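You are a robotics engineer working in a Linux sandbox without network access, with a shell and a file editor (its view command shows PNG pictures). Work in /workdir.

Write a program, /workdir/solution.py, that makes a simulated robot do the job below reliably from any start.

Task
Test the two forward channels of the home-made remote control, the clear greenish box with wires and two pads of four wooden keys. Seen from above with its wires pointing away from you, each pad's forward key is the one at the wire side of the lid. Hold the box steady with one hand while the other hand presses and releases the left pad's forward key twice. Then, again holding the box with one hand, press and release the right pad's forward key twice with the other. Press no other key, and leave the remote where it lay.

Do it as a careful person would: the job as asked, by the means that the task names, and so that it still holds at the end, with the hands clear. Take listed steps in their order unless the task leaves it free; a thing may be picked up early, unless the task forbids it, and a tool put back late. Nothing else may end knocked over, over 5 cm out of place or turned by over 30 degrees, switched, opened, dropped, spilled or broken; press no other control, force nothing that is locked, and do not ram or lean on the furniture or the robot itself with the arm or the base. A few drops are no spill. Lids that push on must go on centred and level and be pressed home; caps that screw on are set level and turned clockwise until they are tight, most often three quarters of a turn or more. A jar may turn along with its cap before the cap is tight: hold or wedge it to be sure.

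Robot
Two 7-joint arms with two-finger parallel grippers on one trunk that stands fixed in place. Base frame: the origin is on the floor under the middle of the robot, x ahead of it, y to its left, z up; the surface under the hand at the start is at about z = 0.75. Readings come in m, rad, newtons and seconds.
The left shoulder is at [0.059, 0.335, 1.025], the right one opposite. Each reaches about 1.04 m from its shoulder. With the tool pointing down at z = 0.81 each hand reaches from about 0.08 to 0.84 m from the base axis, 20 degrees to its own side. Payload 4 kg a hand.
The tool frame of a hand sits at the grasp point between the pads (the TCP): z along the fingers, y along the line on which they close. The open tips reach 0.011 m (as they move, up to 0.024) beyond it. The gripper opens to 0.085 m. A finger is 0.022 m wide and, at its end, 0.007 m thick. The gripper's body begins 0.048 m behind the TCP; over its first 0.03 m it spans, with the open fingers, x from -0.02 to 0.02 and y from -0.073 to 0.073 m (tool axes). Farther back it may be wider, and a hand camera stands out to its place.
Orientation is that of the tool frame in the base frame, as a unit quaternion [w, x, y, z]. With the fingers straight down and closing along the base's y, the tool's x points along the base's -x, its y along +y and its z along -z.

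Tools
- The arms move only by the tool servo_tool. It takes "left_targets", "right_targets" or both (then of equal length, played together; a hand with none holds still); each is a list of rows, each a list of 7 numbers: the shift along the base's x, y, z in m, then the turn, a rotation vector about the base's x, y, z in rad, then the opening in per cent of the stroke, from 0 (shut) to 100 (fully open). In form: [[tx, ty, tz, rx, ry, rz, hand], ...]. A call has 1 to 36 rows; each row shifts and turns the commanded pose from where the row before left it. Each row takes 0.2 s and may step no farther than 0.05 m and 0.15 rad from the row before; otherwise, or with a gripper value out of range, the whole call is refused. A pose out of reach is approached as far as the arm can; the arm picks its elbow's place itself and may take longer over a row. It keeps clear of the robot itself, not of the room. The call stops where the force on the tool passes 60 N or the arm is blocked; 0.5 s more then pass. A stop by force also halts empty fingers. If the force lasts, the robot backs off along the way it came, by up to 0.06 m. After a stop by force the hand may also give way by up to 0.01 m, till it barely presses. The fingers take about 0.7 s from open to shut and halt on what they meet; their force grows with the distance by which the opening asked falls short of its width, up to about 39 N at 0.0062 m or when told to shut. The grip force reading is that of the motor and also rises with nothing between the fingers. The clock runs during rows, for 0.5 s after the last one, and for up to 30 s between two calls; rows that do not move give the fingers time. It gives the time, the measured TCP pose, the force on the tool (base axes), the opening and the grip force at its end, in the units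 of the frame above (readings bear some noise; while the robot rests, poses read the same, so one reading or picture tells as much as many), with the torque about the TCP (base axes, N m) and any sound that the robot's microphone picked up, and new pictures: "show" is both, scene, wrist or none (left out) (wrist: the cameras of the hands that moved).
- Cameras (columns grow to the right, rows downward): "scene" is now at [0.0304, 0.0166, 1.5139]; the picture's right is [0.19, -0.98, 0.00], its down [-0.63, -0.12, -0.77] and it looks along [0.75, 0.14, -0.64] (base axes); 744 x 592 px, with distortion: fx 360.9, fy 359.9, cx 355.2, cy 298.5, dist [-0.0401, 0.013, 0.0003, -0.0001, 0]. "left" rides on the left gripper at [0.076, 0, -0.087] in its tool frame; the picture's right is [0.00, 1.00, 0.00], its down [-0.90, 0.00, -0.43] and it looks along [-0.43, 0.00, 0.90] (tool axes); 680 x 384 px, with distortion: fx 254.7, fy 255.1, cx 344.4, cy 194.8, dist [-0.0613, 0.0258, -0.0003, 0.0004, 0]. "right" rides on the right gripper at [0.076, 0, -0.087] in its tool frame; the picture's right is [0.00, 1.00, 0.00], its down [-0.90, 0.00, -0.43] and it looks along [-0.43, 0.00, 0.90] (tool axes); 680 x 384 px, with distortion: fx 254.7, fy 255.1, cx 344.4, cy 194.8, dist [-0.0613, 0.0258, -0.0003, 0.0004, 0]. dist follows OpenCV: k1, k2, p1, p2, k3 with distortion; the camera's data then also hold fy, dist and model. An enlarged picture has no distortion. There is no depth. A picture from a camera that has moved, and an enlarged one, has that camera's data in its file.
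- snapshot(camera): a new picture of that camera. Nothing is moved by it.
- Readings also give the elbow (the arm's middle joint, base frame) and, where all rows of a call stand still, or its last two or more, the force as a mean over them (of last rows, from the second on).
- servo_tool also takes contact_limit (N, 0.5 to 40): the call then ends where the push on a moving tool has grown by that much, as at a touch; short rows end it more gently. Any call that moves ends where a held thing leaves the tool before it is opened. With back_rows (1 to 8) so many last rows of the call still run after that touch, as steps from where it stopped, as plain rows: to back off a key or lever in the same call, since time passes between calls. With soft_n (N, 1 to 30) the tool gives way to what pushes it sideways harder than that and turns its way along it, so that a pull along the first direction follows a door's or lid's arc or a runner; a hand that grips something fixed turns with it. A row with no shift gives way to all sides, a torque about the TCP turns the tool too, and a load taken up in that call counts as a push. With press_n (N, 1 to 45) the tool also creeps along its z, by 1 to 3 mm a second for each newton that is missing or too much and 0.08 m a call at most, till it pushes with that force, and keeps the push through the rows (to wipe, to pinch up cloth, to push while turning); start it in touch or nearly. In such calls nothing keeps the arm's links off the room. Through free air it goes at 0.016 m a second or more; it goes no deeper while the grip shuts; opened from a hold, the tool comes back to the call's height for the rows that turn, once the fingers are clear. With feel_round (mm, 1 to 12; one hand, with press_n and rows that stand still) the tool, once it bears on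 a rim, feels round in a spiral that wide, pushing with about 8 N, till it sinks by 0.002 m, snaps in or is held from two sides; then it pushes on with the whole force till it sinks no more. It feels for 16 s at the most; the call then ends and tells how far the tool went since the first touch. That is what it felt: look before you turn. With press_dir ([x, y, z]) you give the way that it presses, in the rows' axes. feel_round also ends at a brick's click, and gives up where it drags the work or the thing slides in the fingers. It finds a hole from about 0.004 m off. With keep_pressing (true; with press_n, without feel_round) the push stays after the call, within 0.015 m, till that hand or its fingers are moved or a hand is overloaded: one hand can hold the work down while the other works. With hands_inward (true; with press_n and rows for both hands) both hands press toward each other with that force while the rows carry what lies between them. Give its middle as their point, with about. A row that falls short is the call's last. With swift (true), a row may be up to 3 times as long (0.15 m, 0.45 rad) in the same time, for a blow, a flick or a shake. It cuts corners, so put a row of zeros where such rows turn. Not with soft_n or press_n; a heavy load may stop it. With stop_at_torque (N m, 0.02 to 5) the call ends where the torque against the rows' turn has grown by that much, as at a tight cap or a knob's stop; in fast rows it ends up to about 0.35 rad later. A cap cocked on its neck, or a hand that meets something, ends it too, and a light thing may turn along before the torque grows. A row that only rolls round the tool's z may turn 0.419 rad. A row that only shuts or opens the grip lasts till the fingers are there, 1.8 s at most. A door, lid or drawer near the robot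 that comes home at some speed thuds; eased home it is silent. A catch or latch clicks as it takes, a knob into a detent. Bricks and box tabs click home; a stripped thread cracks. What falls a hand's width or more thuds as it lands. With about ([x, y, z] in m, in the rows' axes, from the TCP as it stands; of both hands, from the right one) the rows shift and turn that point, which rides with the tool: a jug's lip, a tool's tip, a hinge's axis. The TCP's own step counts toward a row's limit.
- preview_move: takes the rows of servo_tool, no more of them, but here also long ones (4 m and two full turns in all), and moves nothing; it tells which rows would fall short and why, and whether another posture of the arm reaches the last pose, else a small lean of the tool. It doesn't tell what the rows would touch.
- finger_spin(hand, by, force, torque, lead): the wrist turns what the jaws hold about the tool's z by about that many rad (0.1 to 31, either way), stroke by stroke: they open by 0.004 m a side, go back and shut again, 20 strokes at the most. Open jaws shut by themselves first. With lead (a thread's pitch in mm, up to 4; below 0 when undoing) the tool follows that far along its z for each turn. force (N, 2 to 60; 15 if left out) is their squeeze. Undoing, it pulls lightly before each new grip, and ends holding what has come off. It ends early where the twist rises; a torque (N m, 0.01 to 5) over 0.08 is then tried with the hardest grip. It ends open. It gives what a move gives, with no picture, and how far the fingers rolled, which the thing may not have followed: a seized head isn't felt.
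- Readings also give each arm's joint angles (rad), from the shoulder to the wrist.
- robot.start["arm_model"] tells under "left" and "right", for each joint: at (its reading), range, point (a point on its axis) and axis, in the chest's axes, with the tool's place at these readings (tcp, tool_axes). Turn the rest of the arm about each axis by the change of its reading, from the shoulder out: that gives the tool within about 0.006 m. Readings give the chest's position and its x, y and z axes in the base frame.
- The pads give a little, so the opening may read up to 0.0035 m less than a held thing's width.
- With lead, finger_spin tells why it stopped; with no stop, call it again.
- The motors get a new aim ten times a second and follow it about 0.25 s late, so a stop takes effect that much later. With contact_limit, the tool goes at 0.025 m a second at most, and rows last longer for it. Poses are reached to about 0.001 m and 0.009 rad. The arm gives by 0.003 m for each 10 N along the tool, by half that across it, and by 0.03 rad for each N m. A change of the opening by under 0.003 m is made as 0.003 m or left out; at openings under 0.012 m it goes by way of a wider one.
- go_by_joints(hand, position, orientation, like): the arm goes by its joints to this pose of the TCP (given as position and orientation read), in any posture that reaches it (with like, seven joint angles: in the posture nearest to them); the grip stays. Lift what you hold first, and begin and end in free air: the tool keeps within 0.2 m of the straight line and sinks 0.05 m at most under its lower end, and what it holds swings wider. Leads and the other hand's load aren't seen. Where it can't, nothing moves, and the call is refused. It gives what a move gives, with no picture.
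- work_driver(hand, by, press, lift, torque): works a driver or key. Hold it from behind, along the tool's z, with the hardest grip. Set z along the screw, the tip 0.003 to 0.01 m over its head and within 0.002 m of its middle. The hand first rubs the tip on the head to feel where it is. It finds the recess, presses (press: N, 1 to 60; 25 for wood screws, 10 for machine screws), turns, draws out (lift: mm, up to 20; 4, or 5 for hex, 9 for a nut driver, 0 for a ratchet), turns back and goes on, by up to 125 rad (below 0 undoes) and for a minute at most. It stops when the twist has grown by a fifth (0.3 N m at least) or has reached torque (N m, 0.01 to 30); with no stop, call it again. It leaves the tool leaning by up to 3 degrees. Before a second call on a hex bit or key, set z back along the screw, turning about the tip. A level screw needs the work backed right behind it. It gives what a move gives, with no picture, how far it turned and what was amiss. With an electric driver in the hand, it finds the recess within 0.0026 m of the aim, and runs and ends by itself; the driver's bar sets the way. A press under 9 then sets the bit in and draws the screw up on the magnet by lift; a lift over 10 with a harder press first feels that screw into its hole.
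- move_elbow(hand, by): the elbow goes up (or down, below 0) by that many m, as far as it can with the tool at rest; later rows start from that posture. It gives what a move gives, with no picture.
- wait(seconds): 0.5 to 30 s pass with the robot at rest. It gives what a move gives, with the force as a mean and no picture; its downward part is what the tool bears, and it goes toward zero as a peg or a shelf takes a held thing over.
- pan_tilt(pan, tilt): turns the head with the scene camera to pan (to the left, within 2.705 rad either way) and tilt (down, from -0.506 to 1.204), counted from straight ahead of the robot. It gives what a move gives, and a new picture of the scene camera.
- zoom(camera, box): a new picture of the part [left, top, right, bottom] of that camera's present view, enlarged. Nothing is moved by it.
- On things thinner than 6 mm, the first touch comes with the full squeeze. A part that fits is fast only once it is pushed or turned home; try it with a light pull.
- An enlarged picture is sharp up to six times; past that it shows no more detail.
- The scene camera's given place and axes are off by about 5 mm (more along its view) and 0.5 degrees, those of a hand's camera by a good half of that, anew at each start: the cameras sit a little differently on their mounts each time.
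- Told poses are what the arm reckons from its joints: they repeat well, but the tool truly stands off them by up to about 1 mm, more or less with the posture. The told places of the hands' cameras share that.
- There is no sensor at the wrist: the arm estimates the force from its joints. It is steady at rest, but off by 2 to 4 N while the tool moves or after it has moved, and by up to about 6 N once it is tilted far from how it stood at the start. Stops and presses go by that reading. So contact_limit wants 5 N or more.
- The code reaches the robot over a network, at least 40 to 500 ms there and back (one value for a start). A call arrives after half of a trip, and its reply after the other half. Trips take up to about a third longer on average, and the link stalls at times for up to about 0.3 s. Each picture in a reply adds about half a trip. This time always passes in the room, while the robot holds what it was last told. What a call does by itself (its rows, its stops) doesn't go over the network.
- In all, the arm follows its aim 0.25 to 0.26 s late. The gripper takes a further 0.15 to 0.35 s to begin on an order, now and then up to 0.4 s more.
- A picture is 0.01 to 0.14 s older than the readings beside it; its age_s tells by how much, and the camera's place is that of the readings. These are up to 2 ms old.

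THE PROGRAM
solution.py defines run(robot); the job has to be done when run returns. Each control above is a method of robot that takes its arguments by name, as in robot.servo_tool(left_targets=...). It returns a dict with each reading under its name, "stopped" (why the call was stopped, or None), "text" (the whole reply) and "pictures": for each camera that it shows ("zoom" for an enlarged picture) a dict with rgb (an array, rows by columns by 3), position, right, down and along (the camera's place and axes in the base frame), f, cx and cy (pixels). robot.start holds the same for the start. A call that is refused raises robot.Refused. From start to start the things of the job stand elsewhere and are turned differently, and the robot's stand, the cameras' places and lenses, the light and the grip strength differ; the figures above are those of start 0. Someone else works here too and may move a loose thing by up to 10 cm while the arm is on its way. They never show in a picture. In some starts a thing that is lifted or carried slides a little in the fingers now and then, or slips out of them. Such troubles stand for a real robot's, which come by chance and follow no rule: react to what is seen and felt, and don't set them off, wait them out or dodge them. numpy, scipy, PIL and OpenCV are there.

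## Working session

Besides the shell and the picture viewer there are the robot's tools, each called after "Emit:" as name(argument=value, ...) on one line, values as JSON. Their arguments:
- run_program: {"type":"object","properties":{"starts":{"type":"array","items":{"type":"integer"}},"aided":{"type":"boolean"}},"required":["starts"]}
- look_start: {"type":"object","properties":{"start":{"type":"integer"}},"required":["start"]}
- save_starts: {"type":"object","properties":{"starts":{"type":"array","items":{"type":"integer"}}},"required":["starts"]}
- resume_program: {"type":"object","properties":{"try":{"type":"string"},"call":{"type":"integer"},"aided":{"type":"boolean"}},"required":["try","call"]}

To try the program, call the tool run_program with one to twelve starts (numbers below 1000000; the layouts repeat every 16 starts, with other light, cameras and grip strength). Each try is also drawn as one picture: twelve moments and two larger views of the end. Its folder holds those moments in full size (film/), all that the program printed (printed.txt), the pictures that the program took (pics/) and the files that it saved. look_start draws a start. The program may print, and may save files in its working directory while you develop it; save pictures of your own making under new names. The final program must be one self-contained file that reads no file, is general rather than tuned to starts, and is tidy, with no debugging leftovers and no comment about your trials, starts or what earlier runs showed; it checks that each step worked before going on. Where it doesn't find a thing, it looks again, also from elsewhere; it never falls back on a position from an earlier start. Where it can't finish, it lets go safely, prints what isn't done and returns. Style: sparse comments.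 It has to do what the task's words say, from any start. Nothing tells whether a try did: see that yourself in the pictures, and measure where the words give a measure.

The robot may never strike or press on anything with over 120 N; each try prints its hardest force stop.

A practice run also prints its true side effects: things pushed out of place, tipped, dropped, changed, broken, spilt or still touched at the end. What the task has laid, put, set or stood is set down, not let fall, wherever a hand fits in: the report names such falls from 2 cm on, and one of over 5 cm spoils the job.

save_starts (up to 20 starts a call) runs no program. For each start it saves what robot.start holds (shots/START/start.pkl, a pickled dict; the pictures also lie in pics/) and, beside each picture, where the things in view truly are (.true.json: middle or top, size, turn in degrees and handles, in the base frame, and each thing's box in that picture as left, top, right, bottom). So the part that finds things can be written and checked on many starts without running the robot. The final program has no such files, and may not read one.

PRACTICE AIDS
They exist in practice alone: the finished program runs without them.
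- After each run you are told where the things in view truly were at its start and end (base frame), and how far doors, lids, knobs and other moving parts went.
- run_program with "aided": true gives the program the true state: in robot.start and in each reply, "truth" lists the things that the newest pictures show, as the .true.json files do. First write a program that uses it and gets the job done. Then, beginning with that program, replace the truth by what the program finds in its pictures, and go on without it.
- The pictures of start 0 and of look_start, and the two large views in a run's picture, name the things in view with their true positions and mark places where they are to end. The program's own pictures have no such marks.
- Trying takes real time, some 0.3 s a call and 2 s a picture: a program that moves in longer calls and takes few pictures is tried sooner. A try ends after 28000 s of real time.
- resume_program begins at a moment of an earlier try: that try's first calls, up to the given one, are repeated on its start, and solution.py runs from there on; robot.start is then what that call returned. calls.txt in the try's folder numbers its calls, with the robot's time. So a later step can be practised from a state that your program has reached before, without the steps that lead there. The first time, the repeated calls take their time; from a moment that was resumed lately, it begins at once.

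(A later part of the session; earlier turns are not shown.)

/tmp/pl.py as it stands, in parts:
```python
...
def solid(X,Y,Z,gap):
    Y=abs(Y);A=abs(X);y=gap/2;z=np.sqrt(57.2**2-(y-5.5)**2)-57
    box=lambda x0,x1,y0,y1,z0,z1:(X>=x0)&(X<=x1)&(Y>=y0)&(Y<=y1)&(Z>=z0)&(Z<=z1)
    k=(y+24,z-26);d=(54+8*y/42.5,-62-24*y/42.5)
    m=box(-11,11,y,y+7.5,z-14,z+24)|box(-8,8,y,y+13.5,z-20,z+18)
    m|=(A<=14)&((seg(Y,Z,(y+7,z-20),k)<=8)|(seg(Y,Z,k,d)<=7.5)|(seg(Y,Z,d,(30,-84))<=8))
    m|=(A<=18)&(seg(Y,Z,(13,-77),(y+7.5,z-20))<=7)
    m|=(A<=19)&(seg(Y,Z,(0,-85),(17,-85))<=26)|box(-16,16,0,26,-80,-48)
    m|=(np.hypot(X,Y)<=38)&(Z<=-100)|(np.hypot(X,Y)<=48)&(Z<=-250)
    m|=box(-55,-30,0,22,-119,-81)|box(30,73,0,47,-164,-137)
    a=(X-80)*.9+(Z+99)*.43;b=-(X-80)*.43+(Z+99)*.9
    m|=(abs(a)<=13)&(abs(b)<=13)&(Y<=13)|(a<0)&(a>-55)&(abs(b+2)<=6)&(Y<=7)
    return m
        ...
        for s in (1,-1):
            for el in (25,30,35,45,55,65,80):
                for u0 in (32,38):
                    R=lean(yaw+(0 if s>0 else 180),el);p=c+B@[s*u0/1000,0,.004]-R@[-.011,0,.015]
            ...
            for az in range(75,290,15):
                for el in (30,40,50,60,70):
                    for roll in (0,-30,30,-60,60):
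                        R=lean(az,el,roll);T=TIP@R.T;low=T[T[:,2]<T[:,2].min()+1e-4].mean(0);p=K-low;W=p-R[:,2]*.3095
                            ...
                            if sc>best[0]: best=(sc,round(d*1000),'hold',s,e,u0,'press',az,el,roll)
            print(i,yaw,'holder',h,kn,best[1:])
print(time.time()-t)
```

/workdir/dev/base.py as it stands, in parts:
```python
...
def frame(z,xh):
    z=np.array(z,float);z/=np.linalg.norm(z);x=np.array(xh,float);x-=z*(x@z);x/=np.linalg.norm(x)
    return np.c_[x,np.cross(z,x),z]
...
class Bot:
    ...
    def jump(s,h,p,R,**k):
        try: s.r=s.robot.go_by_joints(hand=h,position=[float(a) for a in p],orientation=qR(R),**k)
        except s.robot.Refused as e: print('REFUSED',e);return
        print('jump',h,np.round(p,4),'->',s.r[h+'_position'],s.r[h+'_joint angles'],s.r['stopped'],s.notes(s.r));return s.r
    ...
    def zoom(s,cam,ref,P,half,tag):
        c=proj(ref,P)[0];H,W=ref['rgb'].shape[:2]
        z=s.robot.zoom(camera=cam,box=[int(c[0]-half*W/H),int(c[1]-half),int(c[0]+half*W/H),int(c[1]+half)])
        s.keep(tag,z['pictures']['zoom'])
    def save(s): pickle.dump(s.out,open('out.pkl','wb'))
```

View /tmp/a.png

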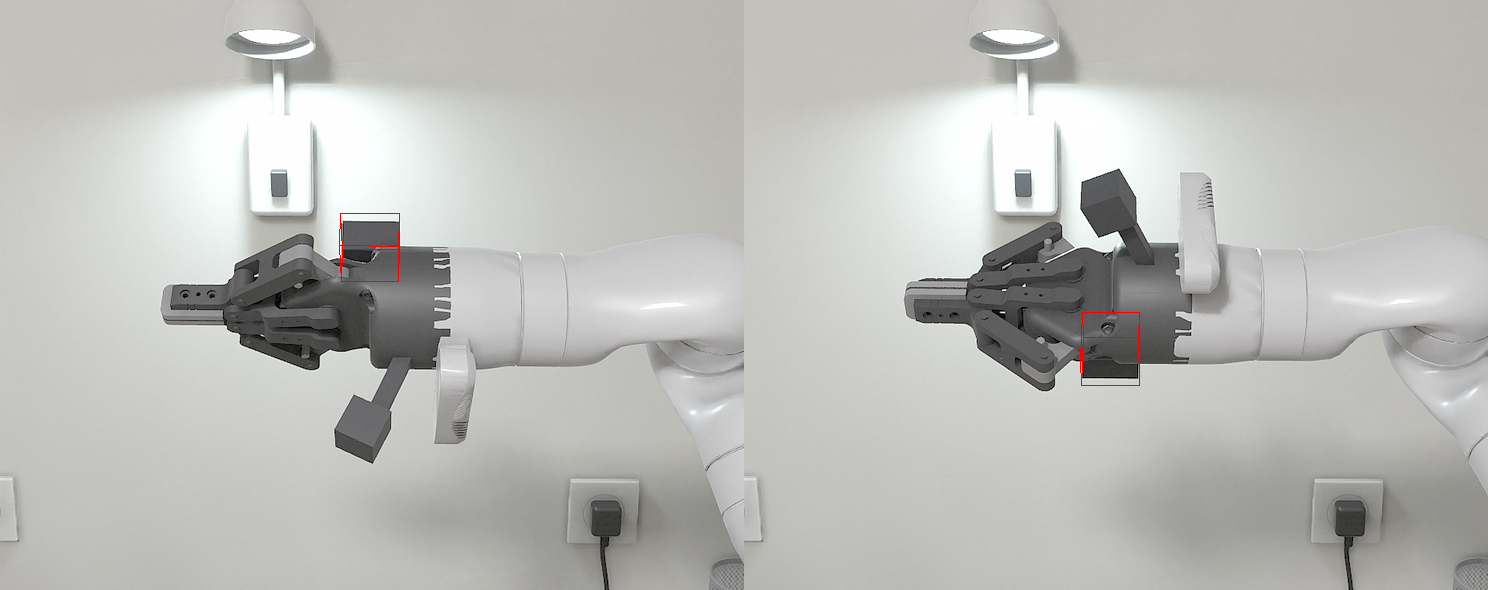

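```bash
cd /workdir; python3 - <<'E'
s=open('/tmp/pl.py').read()
s=s.replace("for el in (25,30,35,45,55,65,80):","for el in (36,40,45,55,65,80):").replace("for u0 in (32,38):","for u0 in (32,38,42):").replace("0,.004]","0,.005]").replace("box(-55,-30,0,22,","box(-55,-30,0,15,")
s=s.replace("(0,-30,30,-60,60)","(0,-30,30,-60,60,-90,90)").replace("(30,40,50,60,70)","(30,40,50,60,70,80)")
s=s.replace("            print(i,yaw","            if best[0]>0 and best[1]<20: print(i,yaw")
open('/tmp/pl2.py','w').write(s)
open('/tmp/pl3.py','w').write(s.replace("(0,-30,30,-60,60,-90,90)","(0,)"))
E
python3 /tmp/pl2.py; python3 /tmp/pl3.py
```

```text
0.26064467430114746 1962 2010
0 99 holder left R (16, 'hold', 1, 36, 42, 'press', 240, 50, 60)
0 99 holder right L (10, 'hold', -1, 65, 38, 'press', 105, 40, -60)
1 165 holder left R (13, 'hold', 1, 36, 42, 'press', 270, 60, 30)
2 3 holder left L (8, 'hold', -1, 36, 42, 'press', 270, 30, 30)
2 3 holder right L (11, 'hold', -1, 36, 42, 'press', 105, 50, -60)
3 -121 holder right R (13, 'hold', 1, 36, 42, 'press', 120, 30, 0)
4 26 holder right L (16, 'hold', -1, 36, 42, 'press', 75, 50, -60)
5 136 holder left R (13, 'hold', 1, 36, 42, 'press', 255, 40, 60)
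6 22 holder left L (9, 'hold', -1, 36, 42, 'press', 285, 40, 30)
6 22 holder right L (15, 'hold', -1, 36, 42, 'press', 90, 60, -30)
7 -110 holder right R (12, 'hold', 1, 36, 42, 'press', 105, 30, 0)
8 -109 holder right R (12, 'hold', 1, 36, 42, 'press', 105, 30, 0)
9 174 holder left R (9, 'hold', 1, 36, 42, 'press', 255, 50, 60)
10 -65 holder left L (15, 'hold', -1, 36, 42, 'press', 225, 30, 30)
11 -112 holder right R (12, 'hold', 1, 36, 42, 'press', 120, 30, 0)
12 32 holder right L (15, 'hold', -1, 36, 42, 'press', 105, 60, -30)
13 -133 holder right R (12, 'hold', 1, 36, 42, 'press', 90, 30, 0)
14 66 holder right L (16, 'hold', -1, 36, 42, 'press', 105, 40, -60)
15 136 holder left R (13, 'hold', 1, 36, 42, 'press', 255, 40, 60)
9.540258407592773
0.27005672454833984 1962 2010
0 99 holder left R (10, 'hold', 1, 36, 42, 'press', 210, 70, 0)
0 99 holder right L (7, 'hold', -1, 65, 42, 'press', 90, 30, 0)
1 165 holder left R (11, 'hold', 1, 36, 42, 'press', 270, 70, 0)
2 3 holder right L (5, 'hold', -1, 36, 42, 'press', 90, 40, 0)
3 -121 holder right R (13, 'hold', 1, 36, 42, 'press', 120, 30, 0)
4 26 holder right L (13, 'hold', -1, 36, 42, 'press', 105, 70, 0)
5 136 holder left R (9, 'hold', 1, 36, 42, 'press', 240, 60, 0)
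6 22 holder left L (5, 'hold', -1, 36, 42, 'press', 285, 50, 0)
6 22 holder right L (12, 'hold', -1, 36, 42, 'press', 105, 70, 0)
7 -110 holder right R (12, 'hold', 1, 36, 42, 'press', 105, 30, 0)
8 -109 holder right R (12, 'hold', 1, 36, 42, 'press', 105, 30, 0)
9 174 holder left R (5, 'hold', 1, 36, 42, 'press', 255, 60, 0)
10 -65 holder left L (14, 'hold', -1, 36, 42, 'press', 240, 30, 0)
11 -112 holder right R (12, 'hold', 1, 36, 42, 'press', 120, 30, 0)
12 32 holder right L (12, 'hold', -1, 36, 42, 'press', 120, 70, 0)
13 -133 holder right R (12, 'hold', 1, 36, 42, 'press', 90, 30, 0)
14 66 holder right L (11, 'hold', -1, 36, 42, 'press', 135, 60, 0)
15 136 holder left R (9, 'hold', 1, 36, 42, 'press', 240, 60, 0)
1.871138095855713
```

```bash
cd /workdir; cat dev/base.py - > solution.py <<'E'
def lean(az,el,roll=0):
    az,el=np.radians([az,el]);b=np.array([np.cos(az)*np.cos(el),np.sin(az)*np.cos(el),np.sin(el)])
    return frame(-b,[-np.cos(az),-np.sin(az),0])@Rot.from_euler('z',roll,degrees=True).as_matrix()
class Bot2(Bot):
    def __init__(s,robot):
        Bot.__init__(s,robot);s.aim={}
    def pose(s,h): return s.aim.get(h) or Bot.pose(s,h)
    def move(s,h,p,R,g,**k):
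        r=Bot.move(s,h,p,R,g,**k)
        s.aim[h]=(np.array(p),R)
        if r['stopped'] or 'out of reach' in r['text']: s.aim.pop(h)
        print('    F',r['left_wrist_force'],r['right_wrist_force'],r[h+'_opening'],r[h+'_finger_force'],r['t'])
        return r
TIP=np.array([[x,y,0.024] for x in(-.011,.011) for y in (-.007,.007)])
def run(robot):
    b=Bot2(robot)
    tr={t['name']:t for t in robot.start['truth']}
    c=np.array(tr['remote control']['centre'])*[1,1,0]+[0,0,.75];yaw=tr['remote control']['yaw']
    B=Rot.from_euler('z',yaw,degrees=True).as_matrix()
    like=[0,0.4,0,1.9,0,0.5,0]
    b.jump('left',[0.58,0.33,0.98],lean(180,70),like=like)
    b.jump('right',[0.58,-0.33,0.98],lean(180,70),like=like)
    ref=robot.pan_tilt(pan=0,tilt=0.75)['pictures']['scene']
    h,o='left','right'
    R=lean(yaw,38);p=c+B@[.042,0,.005]-R@[-.011,0,.015]
    r=b.move(h,p+[0,0,0.1],R,100,show='wrist');b.zoom(h,r['pictures'][h],c+[0,0,.025],70,'h1')
    r=b.move(h,p+[0,0,0.04],R,100,show='wrist');b.zoom(h,r['pictures'][h],c+[0,0,.025],100,'h2')
    r=b.move(h,p,R,100,show='wrist',contact_limit=8)
    r=b.move(h,p,R,84)
    r=b.move(h,p,R,84,show='wrist');b.zoom(h,r['pictures'][h],c+[0,0,.025],130,'h3')
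    K=c+B@[.0345,.022,.027]
    R2=lean(255,50,60);T=TIP@R2.T;low=T[T[:,2]<T[:,2].min()+1e-4].mean(0);p2=K-low
    r=b.move(o,p2-R2[:,2]*.2,R2,0)
    for d in (0.1,0.05,0.02,0.01):
        r=b.move(o,p2-R2[:,2]*d+[0,0,.003],R2,0,show='wrist',contact_limit=10)
    b.zoom('scene',ref,c+[0,0,.05],70,'s')
    r=b.move(o,p2+[0,0,.003],R2,0)
    r=b.move(o,p2-[0,0,.004],R2,0,show='wrist')
    r=robot.snapshot(camera=h)
    r=b.move(o,p2+[0,0,.003],R2,0)
    r=b.move(o,p2-R2[:,2]*.05+[0,0,.02],R2,0)
    print('toward the other hand')
    d=B[:,0]
    for k in range(1,9):
        r=b.move(o,p2-R2[:,2]*.05+[0,0,.02]+d*0.005*k,R2,0,contact_limit=6)
        if r['stopped']: break
    b.zoom('scene',ref,c+[0,0,.05],70,'s2')
    b.save()
E
```

```text
(no output)
```

Emit:
run_program(starts=[9], aided=true)

```text
start 9: the program ran to its end; ended at 49 s after 31 calls; force stops 0; side effects: remote is still touched; remote lid is still touched; picture: runs/005_start9/film.png
truly, at the start (base frame, m): remote control middle [0.817, 0.026, 0.76], turned 174.0 degrees; right pad forward key middle [0.78, 0.009, 0.775], slid to -0.0 (shut 0.0, open 0.002); craft stick offcut middle [0.775, 0.302, 0.751], turned 10.0 degrees; craft stick middle [0.84, 0.266, 0.751], turned -82.0 degrees; green and black wire middle [0.752, -0.112, 0.753]; blue and red wire middle [0.751, -0.111, 0.753]; spare motor middle [0.785, -0.41, 0.758], turned -30.0 degrees; cardboard plate middle [0.85, 0.39, 0.751], turned -86.0 degrees; lithium cell middle [0.826, -0.315, 0.761], turned -89.0 degrees; craft stick middle [0.854, 0.239, 0.751], turned -87.0 degrees; craft stick middle [0.847, 0.212, 0.751], turned -80.0 degrees; craft stick middle [0.84, 0.185, 0.751], turned -87.0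 degrees; blue and red wire middle [0.772, -0.082, 0.753]; cell tray middle [0.85, -0.315, 0.757], turned -90.0 degrees; green and black wire middle [0.772, -0.079, 0.754]; far gear motor middle [0.775, -0.071, 0.755], turned -15.0 degrees
truly, at the end (base frame, m): remote control middle [0.817, 0.026, 0.76], turned 174.0 degrees; left pad forward key middle [0.846, 0.004, 0.775], slid to -0.0 (shut 0.0, open 0.002); right pad forward key middle [0.78, 0.009, 0.775], slid to -0.0 (shut 0.0, open 0.002); right pad outer key middle [0.769, 0.025, 0.775], slid to -0.0 (shut 0.0, open 0.002); right pad reverse key middle [0.784, 0.037, 0.775], slid to -0.0 (shut 0.0, open 0.002); right pad inner key middle [0.794, 0.022, 0.775], slid to -0.0 (shut 0.0, open 0.002); near small motor flag middle [0.743, -0.004, 0.758], turned to -0.0 degrees (shut 0.0, open 360.0); near small motor middle [0.743, -0.009, 0.758], turned -3.0 degrees; remote control lid middle [0.818, 0.028, 0.77], turned to -0.0 degrees (shut 0.0, open 125.0); lithium cell middle [0.819, 0.048, 0.759], turned 174.0 degrees; near gear motor middle [0.722, -0.011, 0.755], turned 15.0 degrees; left pad inner key middle [0.835, 0.019, 0.775], slid to -0.0 (shut 0.0, open 0.002); left pad reverse key middle [0.85, 0.03, 0.775], slid to -0.0 (shut 0.0, open 0.002); far gear motor flag middle [0.781, -0.049, 0.755], turned to 460.2 degrees (shut 0.0, open 360.0); left pad outer key middle [0.862, 0.015, 0.775], slid to -0.0 (shut 0.0, open 0.002); far small motor flag middle [0.796, -0.059, 0.758], turned to -0.0 degrees (shut 0.0, open 360.0)
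truly, parts that move: right pad forward key slides from 0 (shut) to 2 (open) mm: -0 at the start, -0 to 0.9 on the way, -0 at the end; left pad forward key slides from 0 (shut) to 2 (open) mm: -0 at the start, -0 to -0 on the way, -0 at the end; right pad outer key slides from 0 (shut) to 2 (open) mm: -0 at the start, -0 to -0 on the way, -0 at the end; right pad reverse key slides from 0 (shut) to 2 (open) mm: -0 at the start, -0 to -0 on the way, -0 at the end; right pad inner key slides from 0 (shut) to 2 (open) mm: -0 at the start, -0 to -0 on the way, -0 at the end; remote control lid turns from 0 (shut) to 125 (open) degrees: -0 at the start, -0 to -0 on the way, -0 at the end; left pad inner key slides from 0 (shut) to 2 (open) mm: -0 at the start, -0 to -0 on the way, -0 at the end; near small motor flag turns from 0 (shut) to 360 (open) degrees: -0 at the start, -0 to -0 on the way, -0 at the end
heard: click, click']
    F [2.3, -0.7, 1.9] [-0.7, 0.6, 2.5] 0.0 24.4 40.7
right [ 7.845e-01 -2.000e-04  8.058e-01] -> [0.7849, -0.0004, 0.8056] [0.099, 1.264, -0.339, 0.719, -0.398, 0.909, 0.307] None ["right joints allow a turn about the tool's z of: [3.491, -3.142]"]
    F [2.1, -0.8, 1.9] [1.2, 0.2, 0.1] 0.0 24.1 41.6
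right [ 0.7762 -0.0312  0.8611] -> [0.7763, -0.0311, 0.8615] [0.044, 1.148, -0.346, 0.799, -0.396, 0.956, 0.304] None ["right joints allow a turn about the tool's z of: [3.491, -3.142]"]
    F [1.0, 0.8, 2.6] [1.5, -0.3, -0.1] 0.0 24.3 42.7
toward the other hand
right [ 0.7712 -0.0307  0.8611] -> [0.7713, -0.0304, 0.8612] [0.04, 1.136, -0.351, 0.831, -0.4, 0.937, 0.311] None ["right joints allow a turn about the tool's z of: [3.491, -3.142]"]
    F [1.3, 0.6, 2.5] [0.9, -1.0, -2.3] 0.0 25.1 43.5
right [ 0.7662 -0.0302  0.8611] -> [0.7663, -0.0306, 0.8614] [0.035, 1.122, -0.356, 0.864, -0.403, 0.92, 0.318] None ["right joints allow a turn about the tool's z of: [3.665, -3.142]"]
    F [1.2, 0.6, 2.6] [1.9, -1.1, -1.0] 0.0 23.8 44.2
right [ 0.7613 -0.0297  0.8611] -> [0.7612, -0.0296, 0.861] [0.031, 1.11, -0.36, 0.895, -0.405, 0.901, 0.323] None ["right joints allow a turn about the tool's z of: [3.665, -3.142]"]
    F [1.2, 0.7, 2.6] [1.3, -2.5, -1.3] 0.0 23.9 45.0
right [ 0.7563 -0.0291  0.8611] -> [0.7567, -0.0286, 0.8609] [0.03, 1.1, -0.363, 0.922, -0.408, 0.885, 0.328] None ["right joints allow a turn about the tool's z of: [3.665, -3.316]"]
    F [1.2, 0.7, 2.5] [1.4, 0.1, -1.5] 0.0 24.0 45.8
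right [ 0.7513 -0.0286  0.8611] -> [0.7516, -0.0287, 0.8622] [0.024, 1.087, -0.368, 0.953, -0.41, 0.869, 0.333] None ["right joints allow a turn about the tool's z of: [3.665, -3.316]"]
    F [1.3, 0.7, 2.5] [1.8, -2.6, -1.0] 0.0 24.3 46.5
right [ 0.7464 -0.0281  0.8611] -> [0.7464, -0.0288, 0.8607] [0.019, 1.077, -0.374, 0.983, -0.414, 0.85, 0.34] None ["right joints allow a turn about the tool's z of: [3.665, -3.316]"]
    F [1.2, 0.7, 2.7] [1.0, -0.6, -0.1] 0.0 23.9 47.3
right [ 0.7414 -0.0276  0.8611] -> [0.7414, -0.0276, 0.8611] [0.017, 1.065, -0.377, 1.009, -0.415, 0.834, 0.344] None ["right joints allow a turn about the tool's z of: [3.665, -3.316]"]
    F [1.1, 0.7, 2.7] [0.5, -1.8, 0.2] 0.0 24.9 48.0
right [ 0.7364 -0.027   0.8611] -> [0.736, -0.0268, 0.8611] [0.014, 1.054, -0.382, 1.037, -0.419, 0.817, 0.349] None ["right joints allow a turn about the tool's z of: [3.665, -3.316]"]
    F [1.3, 0.6, 2.4] [-0.4, -1.0, 0.6] 0.0 24.2 48.8
```

```bash
cd /workdir; cut -c1-330 runs/005_start9/printed.txt; ls runs/005_start9/pics/*.png
```

```text
jump left [0.58 0.33 0.98] -> [0.5801, 0.3304, 0.9801] [0.002, 0.335, 0.009, 1.738, -0.007, 0.719, 0.01] None []
jump right [ 0.58 -0.33  0.98] -> [0.5803, -0.3298, 0.9795] [-0.026, 0.339, -0.033, 1.733, 0.024, 0.723, -0.017] None []
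left [0.7702 0.0309 0.8729] -> [0.7703, 0.0309, 0.874] [0.85, 0.941, 0.571, 1.51, 0.042, -0.04, -0.621] None ["left joints allow a turn about the tool's z of: [6.283, -4.189]"]
    F [1.3, -1.3, 0.7] [0.2, -0.5, -0.9] 0.0851 0.1 20.4
left [0.7702 0.0309 0.8129] -> [0.7702, 0.031, 0.8131] [0.855, 1.061, 0.583, 1.517, -0.005, -0.147, -0.644] None ["left joints allow a turn about the tool's z of: [6.283, -5.585]"]
    F [0.9, -0.6, 0.0] [0.4, -0.3, -0.9] 0.0851 0.0 21.5
left [0.7702 0.0309 0.7729] -> [0.7701, 0.031, 0.7734] [0.857, 1.141, 0.586, 1.504, -0.04, -0.201, -0.656] None ["left joints allow a turn about the tool's z of: [6.109, -5.411]"]
    F [0.1, -0.4, 2.9] [0.3, -0.3, -0.8] 0.0851 0.0 23.8
left [0.7702 0.0309 0.7729] -> [0.7701, 0.031, 0.7734] [0.857, 1.141, 0.586, 1.504, -0.04, -0.201, -0.656] None ["left joints allow a turn about the tool's z of: [6.109, -5.411]"]
    F [0.1, -0.4, 3.0] [0.3, -0.3, -0.8] 0.0718 1.4 24.8
left [0.7702 0.0309 0.7729] -> [0.7701, 0.031, 0.7734] [0.857, 1.141, 0.586, 1.504, -0.04, -0.201, -0.656] None ["left joints allow a turn about the tool's z of: [6.109, -5.411]"]
    F [0.2, -0.4, 3.0] [0.3, -0.2, -0.8] 0.0718 1.5 25.6
right [ 0.7512 -0.1244  0.956 ] -> [0.7516, -0.1244, 0.9558] [-0.12, 0.963, -0.367, 0.899, -0.407, 1.107, 0.346] None ["right joints allow a turn about the tool's z of: [3.665, -3.142]"]
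    F [2.1, -0.7, 2.1] [0.8, -0.7, -0.4] 0.0 24.0 28.4
right [ 0.7679 -0.0623  0.8824] -> [0.7681, -0.0629, 0.8825] [-0.014, 1.091, -0.356, 0.862, -0.403, 0.977, 0.335] None ["right joints allow a turn about the tool's z of: [3.665, -3.142]"]
    F [1.9, -0.7, 2.0] [-0.4, -2.3, 1.8] 0.0 24.1 32.9
right [ 0.7762 -0.0312  0.8441] -> [0.7762, -0.0318, 0.8446] [0.04, 1.171, -0.349, 0.806, -0.401, 0.934, 0.325] None ["right joints allow a turn about the tool's z of: [3.665, -3.142]"]
    F [2.1, -0.8, 2.0] [2.2, -0.5, 1.5] 0.0 24.0 35.5
right [ 0.7812 -0.0126  0.8211] -> [0.7815, -0.013, 0.8213] [0.075, 1.225, -0.342, 0.759, -0.4, 0.916, 0.316] None ["right joints allow a turn about the tool's z of: [3.491, -3.142]"]
    F [1.8, -0.7, 2.0] [0.8, -3.2, 0.8] 0.0 23.6 37.3
right [ 0.7828 -0.0064  0.8135] -> [0.7835, -0.0071, 0.8139] [0.087, 1.243, -0.34, 0.74, -0.398, 0.913, 0.312] None ["right joints allow a turn about the tool's z of: [3.491, -3.142]"]
    F [1.8, -0.8, 2.1] [1.5, -0.3, 2.8] 0.0 24.4 38.3
right [ 7.845e-01 -2.000e-04  8.058e-01] -> [0.7848, -0.0003, 0.8058] [0.099, 1.262, -0.339, 0.719, -0.398, 0.909, 0.307] None ["right joints allow a turn about the tool's z of: [3.491, -3.142]"]
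    F [1.7, -0.8, 2.3] [0.6, -0.7, -0.4] 0.0 24.1 40.0
right [ 7.845e-01 -2.000e-04  7.988e-01] -> [0.7852, -0.0002, 0.8001] [0.098, 1.272, -0.34, 0.719, -0.4, 0.902, 0.314] None ["right joints allow a turn about the tool's z of: [3.491, -3.142]", 'heard: click, click']
    F [2.3, -0.7, 1.9] [-0.7, 0.6, 2.5] 0.0 24.4 40.7
right [ 7.845e-01 -2.000e-04  8.058e-01] -> [0.7849, -0.0004, 0.8056] [0.099, 1.264, -0.339, 0.719, -0.398, 0.909, 0.307] None ["right joints allow a turn about the tool's z of: [3.491, -3.142]"]
    F [2.1, -0.8, 1.9] [1.2, 0.2, 0.1] 0.0 24.1 41.6
right [ 0.7762 -0.0312  0.8611] -> [0.7763, -0.0311, 0.8615] [0.044, 1.148, -0.346, 0.799, -0.396, 0.956, 0.304] None ["right joints allow a turn about the tool's z of: [3.491, -3.142]"]
    F [1.0, 0.8, 2.6] [1.5, -0.3, -0.1] 0.0 24.3 42.7
toward the other hand
right [ 0.7712 -0.0307  0.8611] -> [0.7713, -0.0304, 0.8612] [0.04, 1.136, -0.351, 0.831, -0.4, 0.937, 0.311] None ["right joints allow a turn about the tool's z of: [3.491, -3.142]"]
    F [1.3, 0.6, 2.5] [0.9, -1.0, -2.3] 0.0 25.1 43.5
right [ 0.7662 -0.0302  0.8611] -> [0.7663, -0.0306, 0.8614] [0.035, 1.122, -0.356, 0.864, -0.403, 0.92, 0.318] None ["right joints allow a turn about the tool's z of: [3.665, -3.142]"]
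    F [1.2, 0.6, 2.6] [1.9, -1.1, -1.0] 0.0 23.8 44.2
right [ 0.7613 -0.0297  0.8611] -> [0.7612, -0.0296, 0.861] [0.031, 1.11, -0.36, 0.895, -0.405, 0.901, 0.323] None ["right joints allow a turn about the tool's z of: [3.665, -3.142]"]
    F [1.2, 0.7, 2.6] [1.3, -2.5, -1.3] 0.0 23.9 45.0
right [ 0.7563 -0.0291  0.8611] -> [0.7567, -0.0286, 0.8609] [0.03, 1.1, -0.363, 0.922, -0.408, 0.885, 0.328] None ["right joints allow a turn about the tool's z of: [3.665, -3.316]"]
    F [1.2, 0.7, 2.5] [1.4, 0.1, -1.5] 0.0 24.0 45.8
right [ 0.7513 -0.0286  0.8611] -> [0.7516, -0.0287, 0.8622] [0.024, 1.087, -0.368, 0.953, -0.41, 0.869, 0.333] None ["right joints allow a turn about the tool's z of: [3.665, -3.316]"]
    F [1.3, 0.7, 2.5] [1.8, -2.6, -1.0] 0.0 24.3 46.5
right [ 0.7464 -0.0281  0.8611] -> [0.7464, -0.0288, 0.8607] [0.019, 1.077, -0.374, 0.983, -0.414, 0.85, 0.34] None ["right joints allow a turn about the tool's z of: [3.665, -3.316]"]
    F [1.2, 0.7, 2.7] [1.0, -0.6, -0.1] 0.0 23.9 47.3
right [ 0.7414 -0.0276  0.8611] -> [0.7414, -0.0276, 0.8611] [0.017, 1.065, -0.377, 1.009, -0.415, 0.834, 0.344] None ["right joints allow a turn about the tool's z of: [3.665, -3.316]"]
    F [1.1, 0.7, 2.7] [0.5, -1.8, 0.2] 0.0 24.9 48.0
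right [ 0.7364 -0.027   0.8611] -> [0.736, -0.0268, 0.8611] [0.014, 1.054, -0.382, 1.037, -0.419, 0.817, 0.349] None ["right joints allow a turn about the tool's z of: [3.665, -3.316]"]
    F [1.3, 0.6, 2.4] [-0.4, -1.0, 0.6] 0.0 24.2 48.8
runs/005_start9/pics/000_left.png
runs/005_start9/pics/000_right.png
runs/005_start9/pics/000_scene.png
runs/005_start9/pics/005_scene.png
runs/005_start9/pics/006_left.png
runs/005_start9/pics/007_zoom.png
runs/005_start9/pics/008_left.png
runs/005_start9/pics/009_zoom.png
runs/005_start9/pics/010_left.png
runs/005_start9/pics/013_left.png
runs/005_start9/pics/014_zoom.png
runs/005_start9/pics/016_right.png
runs/005_start9/pics/018_right.png
runs/005_start9/pics/019_right.png
runs/005_start9/pics/020_right.png
runs/005_start9/pics/022_zoom.png
runs/005_start9/pics/024_right.png
runs/005_start9/pics/025_left.png
runs/005_start9/pics/038_zoom.png
```

```bash
cd /workdir; cat > dev/mont.py <<'E'
import sys,cv2,numpy as np
out,cols=sys.argv[1],int(sys.argv[2]);ims=[cv2.imread(f) for f in sys.argv[3:]]
H=max(i.shape[0] for i in ims);W=max(i.shape[1] for i in ims)
rows=-(-len(ims)//cols);M=np.zeros((rows*H,cols*W,3),'u1')
for k,(im,f) in enumerate(zip(ims,sys.argv[3:])):
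    cv2.putText(im,f.split('runs/')[-1],(5,15),0,.45,(0,255,255))
    M[k//cols*H:k//cols*H+im.shape[0],k%cols*W:k%cols*W+im.shape[1]]=im
if M.shape[1]>1600: M=cv2.resize(M,None,fx=1600/M.shape[1],fy=1600/M.shape[1],interpolation=cv2.INTER_AREA)
cv2.imwrite(out,M)
E
P=runs/005_start9/pics; python3 dev/mont.py /tmp/a.png 2 $P/007_zoom.png $P/009_zoom.png $P/013_left.png $P/014_zoom.png $P/024_right.png $P/025_left.png; python3 dev/mont.py /tmp/b.png 2 $P/005_scene.png $P/022_zoom.png $P/038_zoom.png $P/016_right.png
```

```text
(no output)
```

View /tmp/a.png

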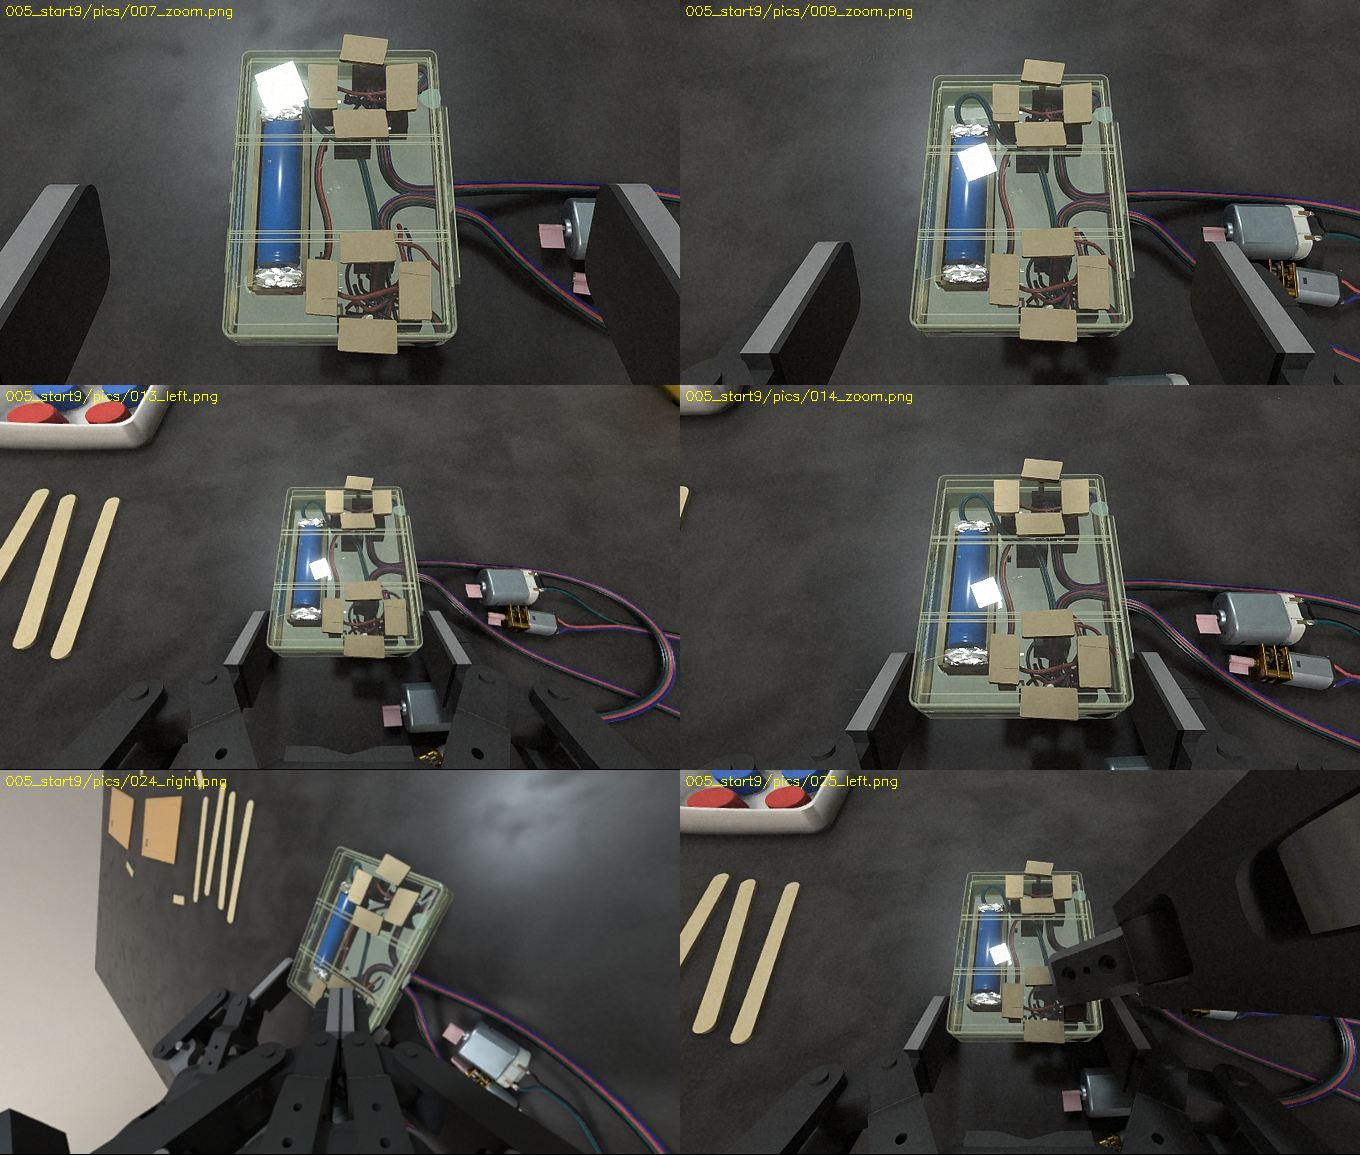

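View /tmp/b.png

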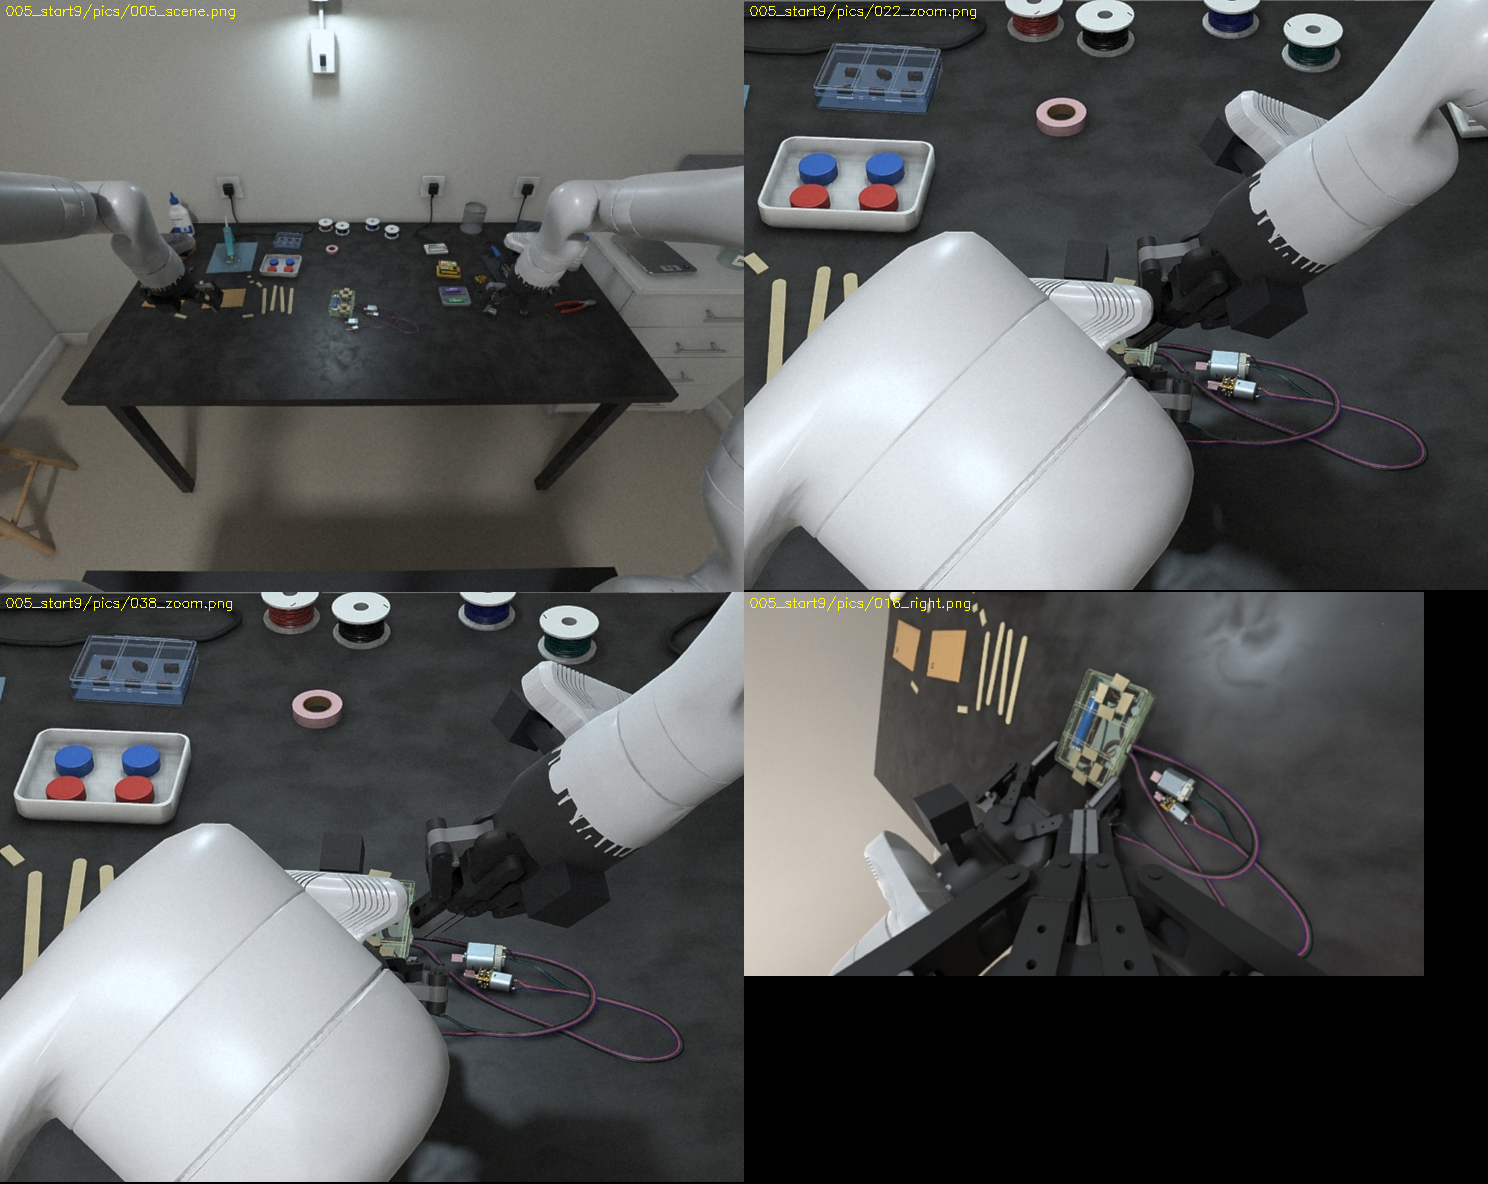

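```bash
cd /workdir; python3 - <<'E'
s=open('solution.py').read()
head=s.split('def run(robot):')[0]
open('dev/base2.py','w').write(head)
E
cat dev/base2.py - > solution.py <<'E'
def run(robot):
    b=Bot2(robot)
    tr={t['name']:t for t in robot.start['truth']}
    c=np.array(tr['remote control']['centre'])*[1,1,0]+[0,0,.75];yaw=tr['remote control']['yaw']
    B=Rot.from_euler('z',yaw,degrees=True).as_matrix()
    like=[0,0.4,0,1.9,0,0.5,0]
    b.jump('left',[0.58,0.33,0.98],lean(180,70),like=like)
    b.jump('right',[0.58,-0.33,0.98],lean(180,70),like=like)
    ref=robot.pan_tilt(pan=0,tilt=0.75)['pictures']['scene']
    h,o='left','right'
    R=lean(yaw,38);p=c+B@[.042,0,.005]-R@[-.011,0,.015]
    r=b.move(h,p+[0,0,0.1],R,100)
    r=b.move(h,p,R,100,show='wrist',contact_limit=8)
    r=b.move(h,p,R,82)
    r=b.move(h,p,R,82)
    for kk,R2 in (([-.032,.021,.026],lean(200,55,0)),([.0345,.022,.026],lean(240,50,60))):
        K=c+B@kk
        T=TIP@R2.T;low=T[T[:,2]<T[:,2].min()+1e-4].mean(0);p2=K-low
        r=b.move(o,p2-R2[:,2]*.1,R2,0)
        r=b.move(o,p2+[0,0,.006],R2,0)
        def step(dz,n=1,still=1,show='both'):
            k={'show':show} if show else {}
            b.r=r=robot.servo_tool(right_targets=[[0,0,dz/n,0,0,0,0]]*n+[[0]*7]*still,**k)
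            b.aim[o]=(b.aim[o][0]+[0,0,dz],R2)
            k=[(t['name'],t['now']) for t in r['truth'] if t.get('now')]
            print(r['t'],round((b.aim[o][0]-p2)[2]*1000,1),np.round((np.array(r['right_position'])-p2)*1000,1),r['right_wrist_force'],k,r.get('heard'))
        step(-0.002)
        for i in range(14): step(-0.0007)
        for i in range(14): step(0.0007)
        for dz,n in ((0.008,2),(0.010,5),(0.012,4)):
            step(-dz,n,2);step(0,1,1);step(dz,n,1);step(0,1,1)
        r=b.move(o,p2-R2[:,2]*.1,R2,0)
    r=b.move(h,p,R,100)
    r=b.move(h,p+[0,0,0.1],R,100,show='both')
E
```

```text
(no output)
```

Emit:
run_program(starts=[0], aided=true)

```text
start 0: the program ran to its end; ended at 198 s after 97 calls; force stops 0; side effects: none; picture: runs/006_start0/film.png
truly, at the start (base frame, m): remote control middle [0.747, -0.103, 0.76], turned 99.0 degrees; left pad forward key middle [0.733, -0.137, 0.775], slid to -0.0 (shut 0.0, open 0.002); right pad forward key middle [0.721, -0.071, 0.775], slid to -0.0 (shut 0.0, open 0.002); green and black wire middle [0.597, -0.075, 0.753]; blue and red wire middle [0.598, -0.074, 0.753]; blue and red wire middle [0.631, -0.087, 0.753]; green and black wire middle [0.633, -0.087, 0.754]; far small motor middle [0.654, -0.105, 0.758], turned -82.0 degrees; far gear motor middle [0.642, -0.087, 0.755], turned -91.0 degrees; near gear motor middle [0.687, -0.02, 0.755], turned -60.0 degrees; near small motor middle [0.694, -0.04, 0.758], turned -78.0 degrees; left pad outer key middle [0.748, -0.149, 0.775], slid to -0.0 (shut 0.0, open 0.002); craft stick offcut middle [0.725, 0.352, 0.751], turned 10.0 degrees; craft stick middle [0.79, 0.235, 0.751], turned -87.0 degrees; left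 pad inner key middle [0.745, -0.122, 0.775], slid to -0.0 (shut 0.0, open 0.002); left pad reverse key middle [0.759, -0.133, 0.775], slid to -0.0 (shut 0.0, open 0.002)
truly, at the end (base frame, m): remote control middle [0.747, -0.104, 0.76], turned 99.0 degrees; left pad forward key middle [0.733, -0.138, 0.775], slid to -0.0 (shut 0.0, open 0.002); right pad forward key middle [0.721, -0.073, 0.775], slid to -0.0 (shut 0.0, open 0.002); right pad outer key middle [0.733, -0.059, 0.775], slid to -0.0 (shut 0.0, open 0.002); right pad reverse key middle [0.748, -0.069, 0.775], slid to -0.0 (shut 0.0, open 0.002); right pad inner key middle [0.736, -0.083, 0.775], slid to -0.0 (shut 0.0, open 0.002); remote control lid middle [0.748, -0.104, 0.77], turned to -0.0 degrees (shut 0.0, open 125.0); left pad inner key middle [0.745, -0.123, 0.775], slid to -0.0 (shut 0.0, open 0.002); left pad outer key middle [0.748, -0.151, 0.775], slid to -0.0 (shut 0.0, open 0.002); left pad reverse key middle [0.759, -0.134, 0.775], slid to -0.0 (shut 0.0, open 0.002); near small motor flag middle [0.699, -0.039, 0.758], turned to -0.0 degrees (shut 0.0, open 360.0); near small motor middle [0.694, -0.04, 0.758], turned -78.0 degrees; lithium cell middle [0.768, -0.1, 0.759], turned 99.0 degrees; far small motor flag middle [0.659, -0.104, 0.758], turned to -0.0 degrees (shut 0.0, open 360.0); far small motor middle [0.654, -0.105, 0.758], turned -82.0 degrees; near gear motor flag middle [0.706, -0.01, 0.755], turned to 24481.6 degrees (shut 0.0, open 360.0)
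truly, parts that move: left pad forward key slides from 0 (shut) to 2 (open) mm: -0 at the start, -0 to 1.5 on the way, -0 at the end; right pad forward key slides from 0 (shut) to 2 (open) mm: -0 at the start, -0 to 1.5 on the way, -0 at the end; left pad outer key slides from 0 (shut) to 2 (open) mm: -0 at the start, -0 to -0 on the way, -0 at the end; left pad inner key slides from 0 (shut) to 2 (open) mm: -0 at the start, -0 to -0 on the way, -0 at the end; left pad reverse key slides from 0 (shut) to 2 (open) mm: -0 at the start, -0 to -0 on the way, -0 at the end; right pad inner key slides from 0 (shut) to 2 (open) mm: -0 at the start, -0 to -0 on the way, -0 at the end; remote control lid turns from 0 (shut) to 125 (open) degrees: -0 at the start, -0 to -0 on the way, -0 at the end; right pad outer key slides from 0 (shut) to 2 (open) mm: -0 at the start, -0 to -0 on the way, -0 at the end
None
167.6 4.0 [ 1.2 -0.3  3.9] [-0.9, 1.7, 1.3] [('near gear motor flag', 24481.6), ('far gear motor flag', 12038.2)] None
169.8 -4.0 [ 0.9 -0.  -2.5] [0.4, 2.3, 5.2] [('right pad forward key', 0.0015), ('near gear motor flag', 24481.6), ('far gear motor flag', 12464.5)] click, click
171.6 -4.0 [ 0.8 -0.1 -2.5] [0.5, 2.5, 5.3] [('right pad forward key', 0.0015), ('near gear motor flag', 24481.6), ('far gear motor flag', 13474.1)] None
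173.5 4.0 [0.3 0.4 4.3] [-0.1, 2.1, 1.0] [('near gear motor flag', 24481.6), ('far gear motor flag', 14202.8)] None
175.3 4.0 [0.4 0.4 4.3] [-0.1, 2.1, 1.1] [('near gear motor flag', 24481.6), ('far gear motor flag', 14202.8)] None
178.0 -6.0 [ 1.2  0.6 -2.6] [-0.8, 1.1, 6.0] [('right pad forward key', 0.0015), ('near gear motor flag', 24481.6), ('far gear motor flag', 14745.5)] click, click
179.8 -6.0 [ 1.3  0.6 -2.6] [-0.6, 1.1, 5.9] [('right pad forward key', 0.0015), ('near gear motor flag', 24481.6), ('far gear motor flag', 15749.4)] None
182.3 4.0 [ 0.2 -0.   4.2] [0.4, 2.4, 1.0] [('near gear motor flag', 24481.6), ('far gear motor flag', 16651.5)] None
184.1 4.0 [ 0.2 -0.   4.1] [0.5, 2.4, 1.1] [('near gear motor flag', 24481.6), ('far gear motor flag', 16651.5)] None
186.7 -8.0 [ 0.6  0.1 -3.3] [-1.3, -0.2, 8.1] [('right pad forward key', 0.0015), ('near gear motor flag', 24481.6), ('far gear motor flag', 17262.6)] click, click
188.4 -8.0 [ 0.8  0.2 -3.3] [-1.1, 0.0, 8.0] [('right pad forward key', 0.0015), ('near gear motor flag', 24481.6), ('far gear motor flag', 18260.8)] None
190.8 4.0 [0.4 0.2 4.6] [0.4, 2.2, -0.6] [('near gear motor flag', 24481.6), ('far gear motor flag', 19157.1)] None
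192.6 4.0 [0.5 0.2 4.7] [0.3, 2.1, -0.5] [('near gear motor flag', 24481.6), ('far gear motor flag', 19157.1)] None
right [ 0.6897 -0.1367  0.8784] -> [0.69, -0.1366, 0.8793] [-0.318, 0.887, -0.641, 1.497, -0.218, 0.478, 0.154] None ["right joints allow a turn about the tool's z of: [3.84, -3.84]"]
    F [0.1, -2.2, 4.5] [0.8, 2.2, 1.9] 0.0 30.4 194.7
left [ 0.7396 -0.0565  0.7729] -> [0.7398, -0.0559, 0.7733] [-0.068, 1.443, -0.899, 0.892, -0.016, 0.691, 1.424] None ["left joints allow a turn about the tool's z of: [2.094, -4.887]"]
    F [-0.4, -2.6, 1.0] [0.8, 2.2, 1.8] 0.0851 0.0 196.2
left [ 0.7396 -0.0565  0.8729] -> [0.7394, -0.056, 0.8725] [-0.068, 1.274, -0.885, 0.911, -0.033, 0.773, 1.307] None ["left joints allow a turn about the tool's z of: [2.094, -4.887]"]
    F [0.6, -0.1, -0.4] [0.8, 2.2, 1.8] 0.0851 0.0 197.7
```

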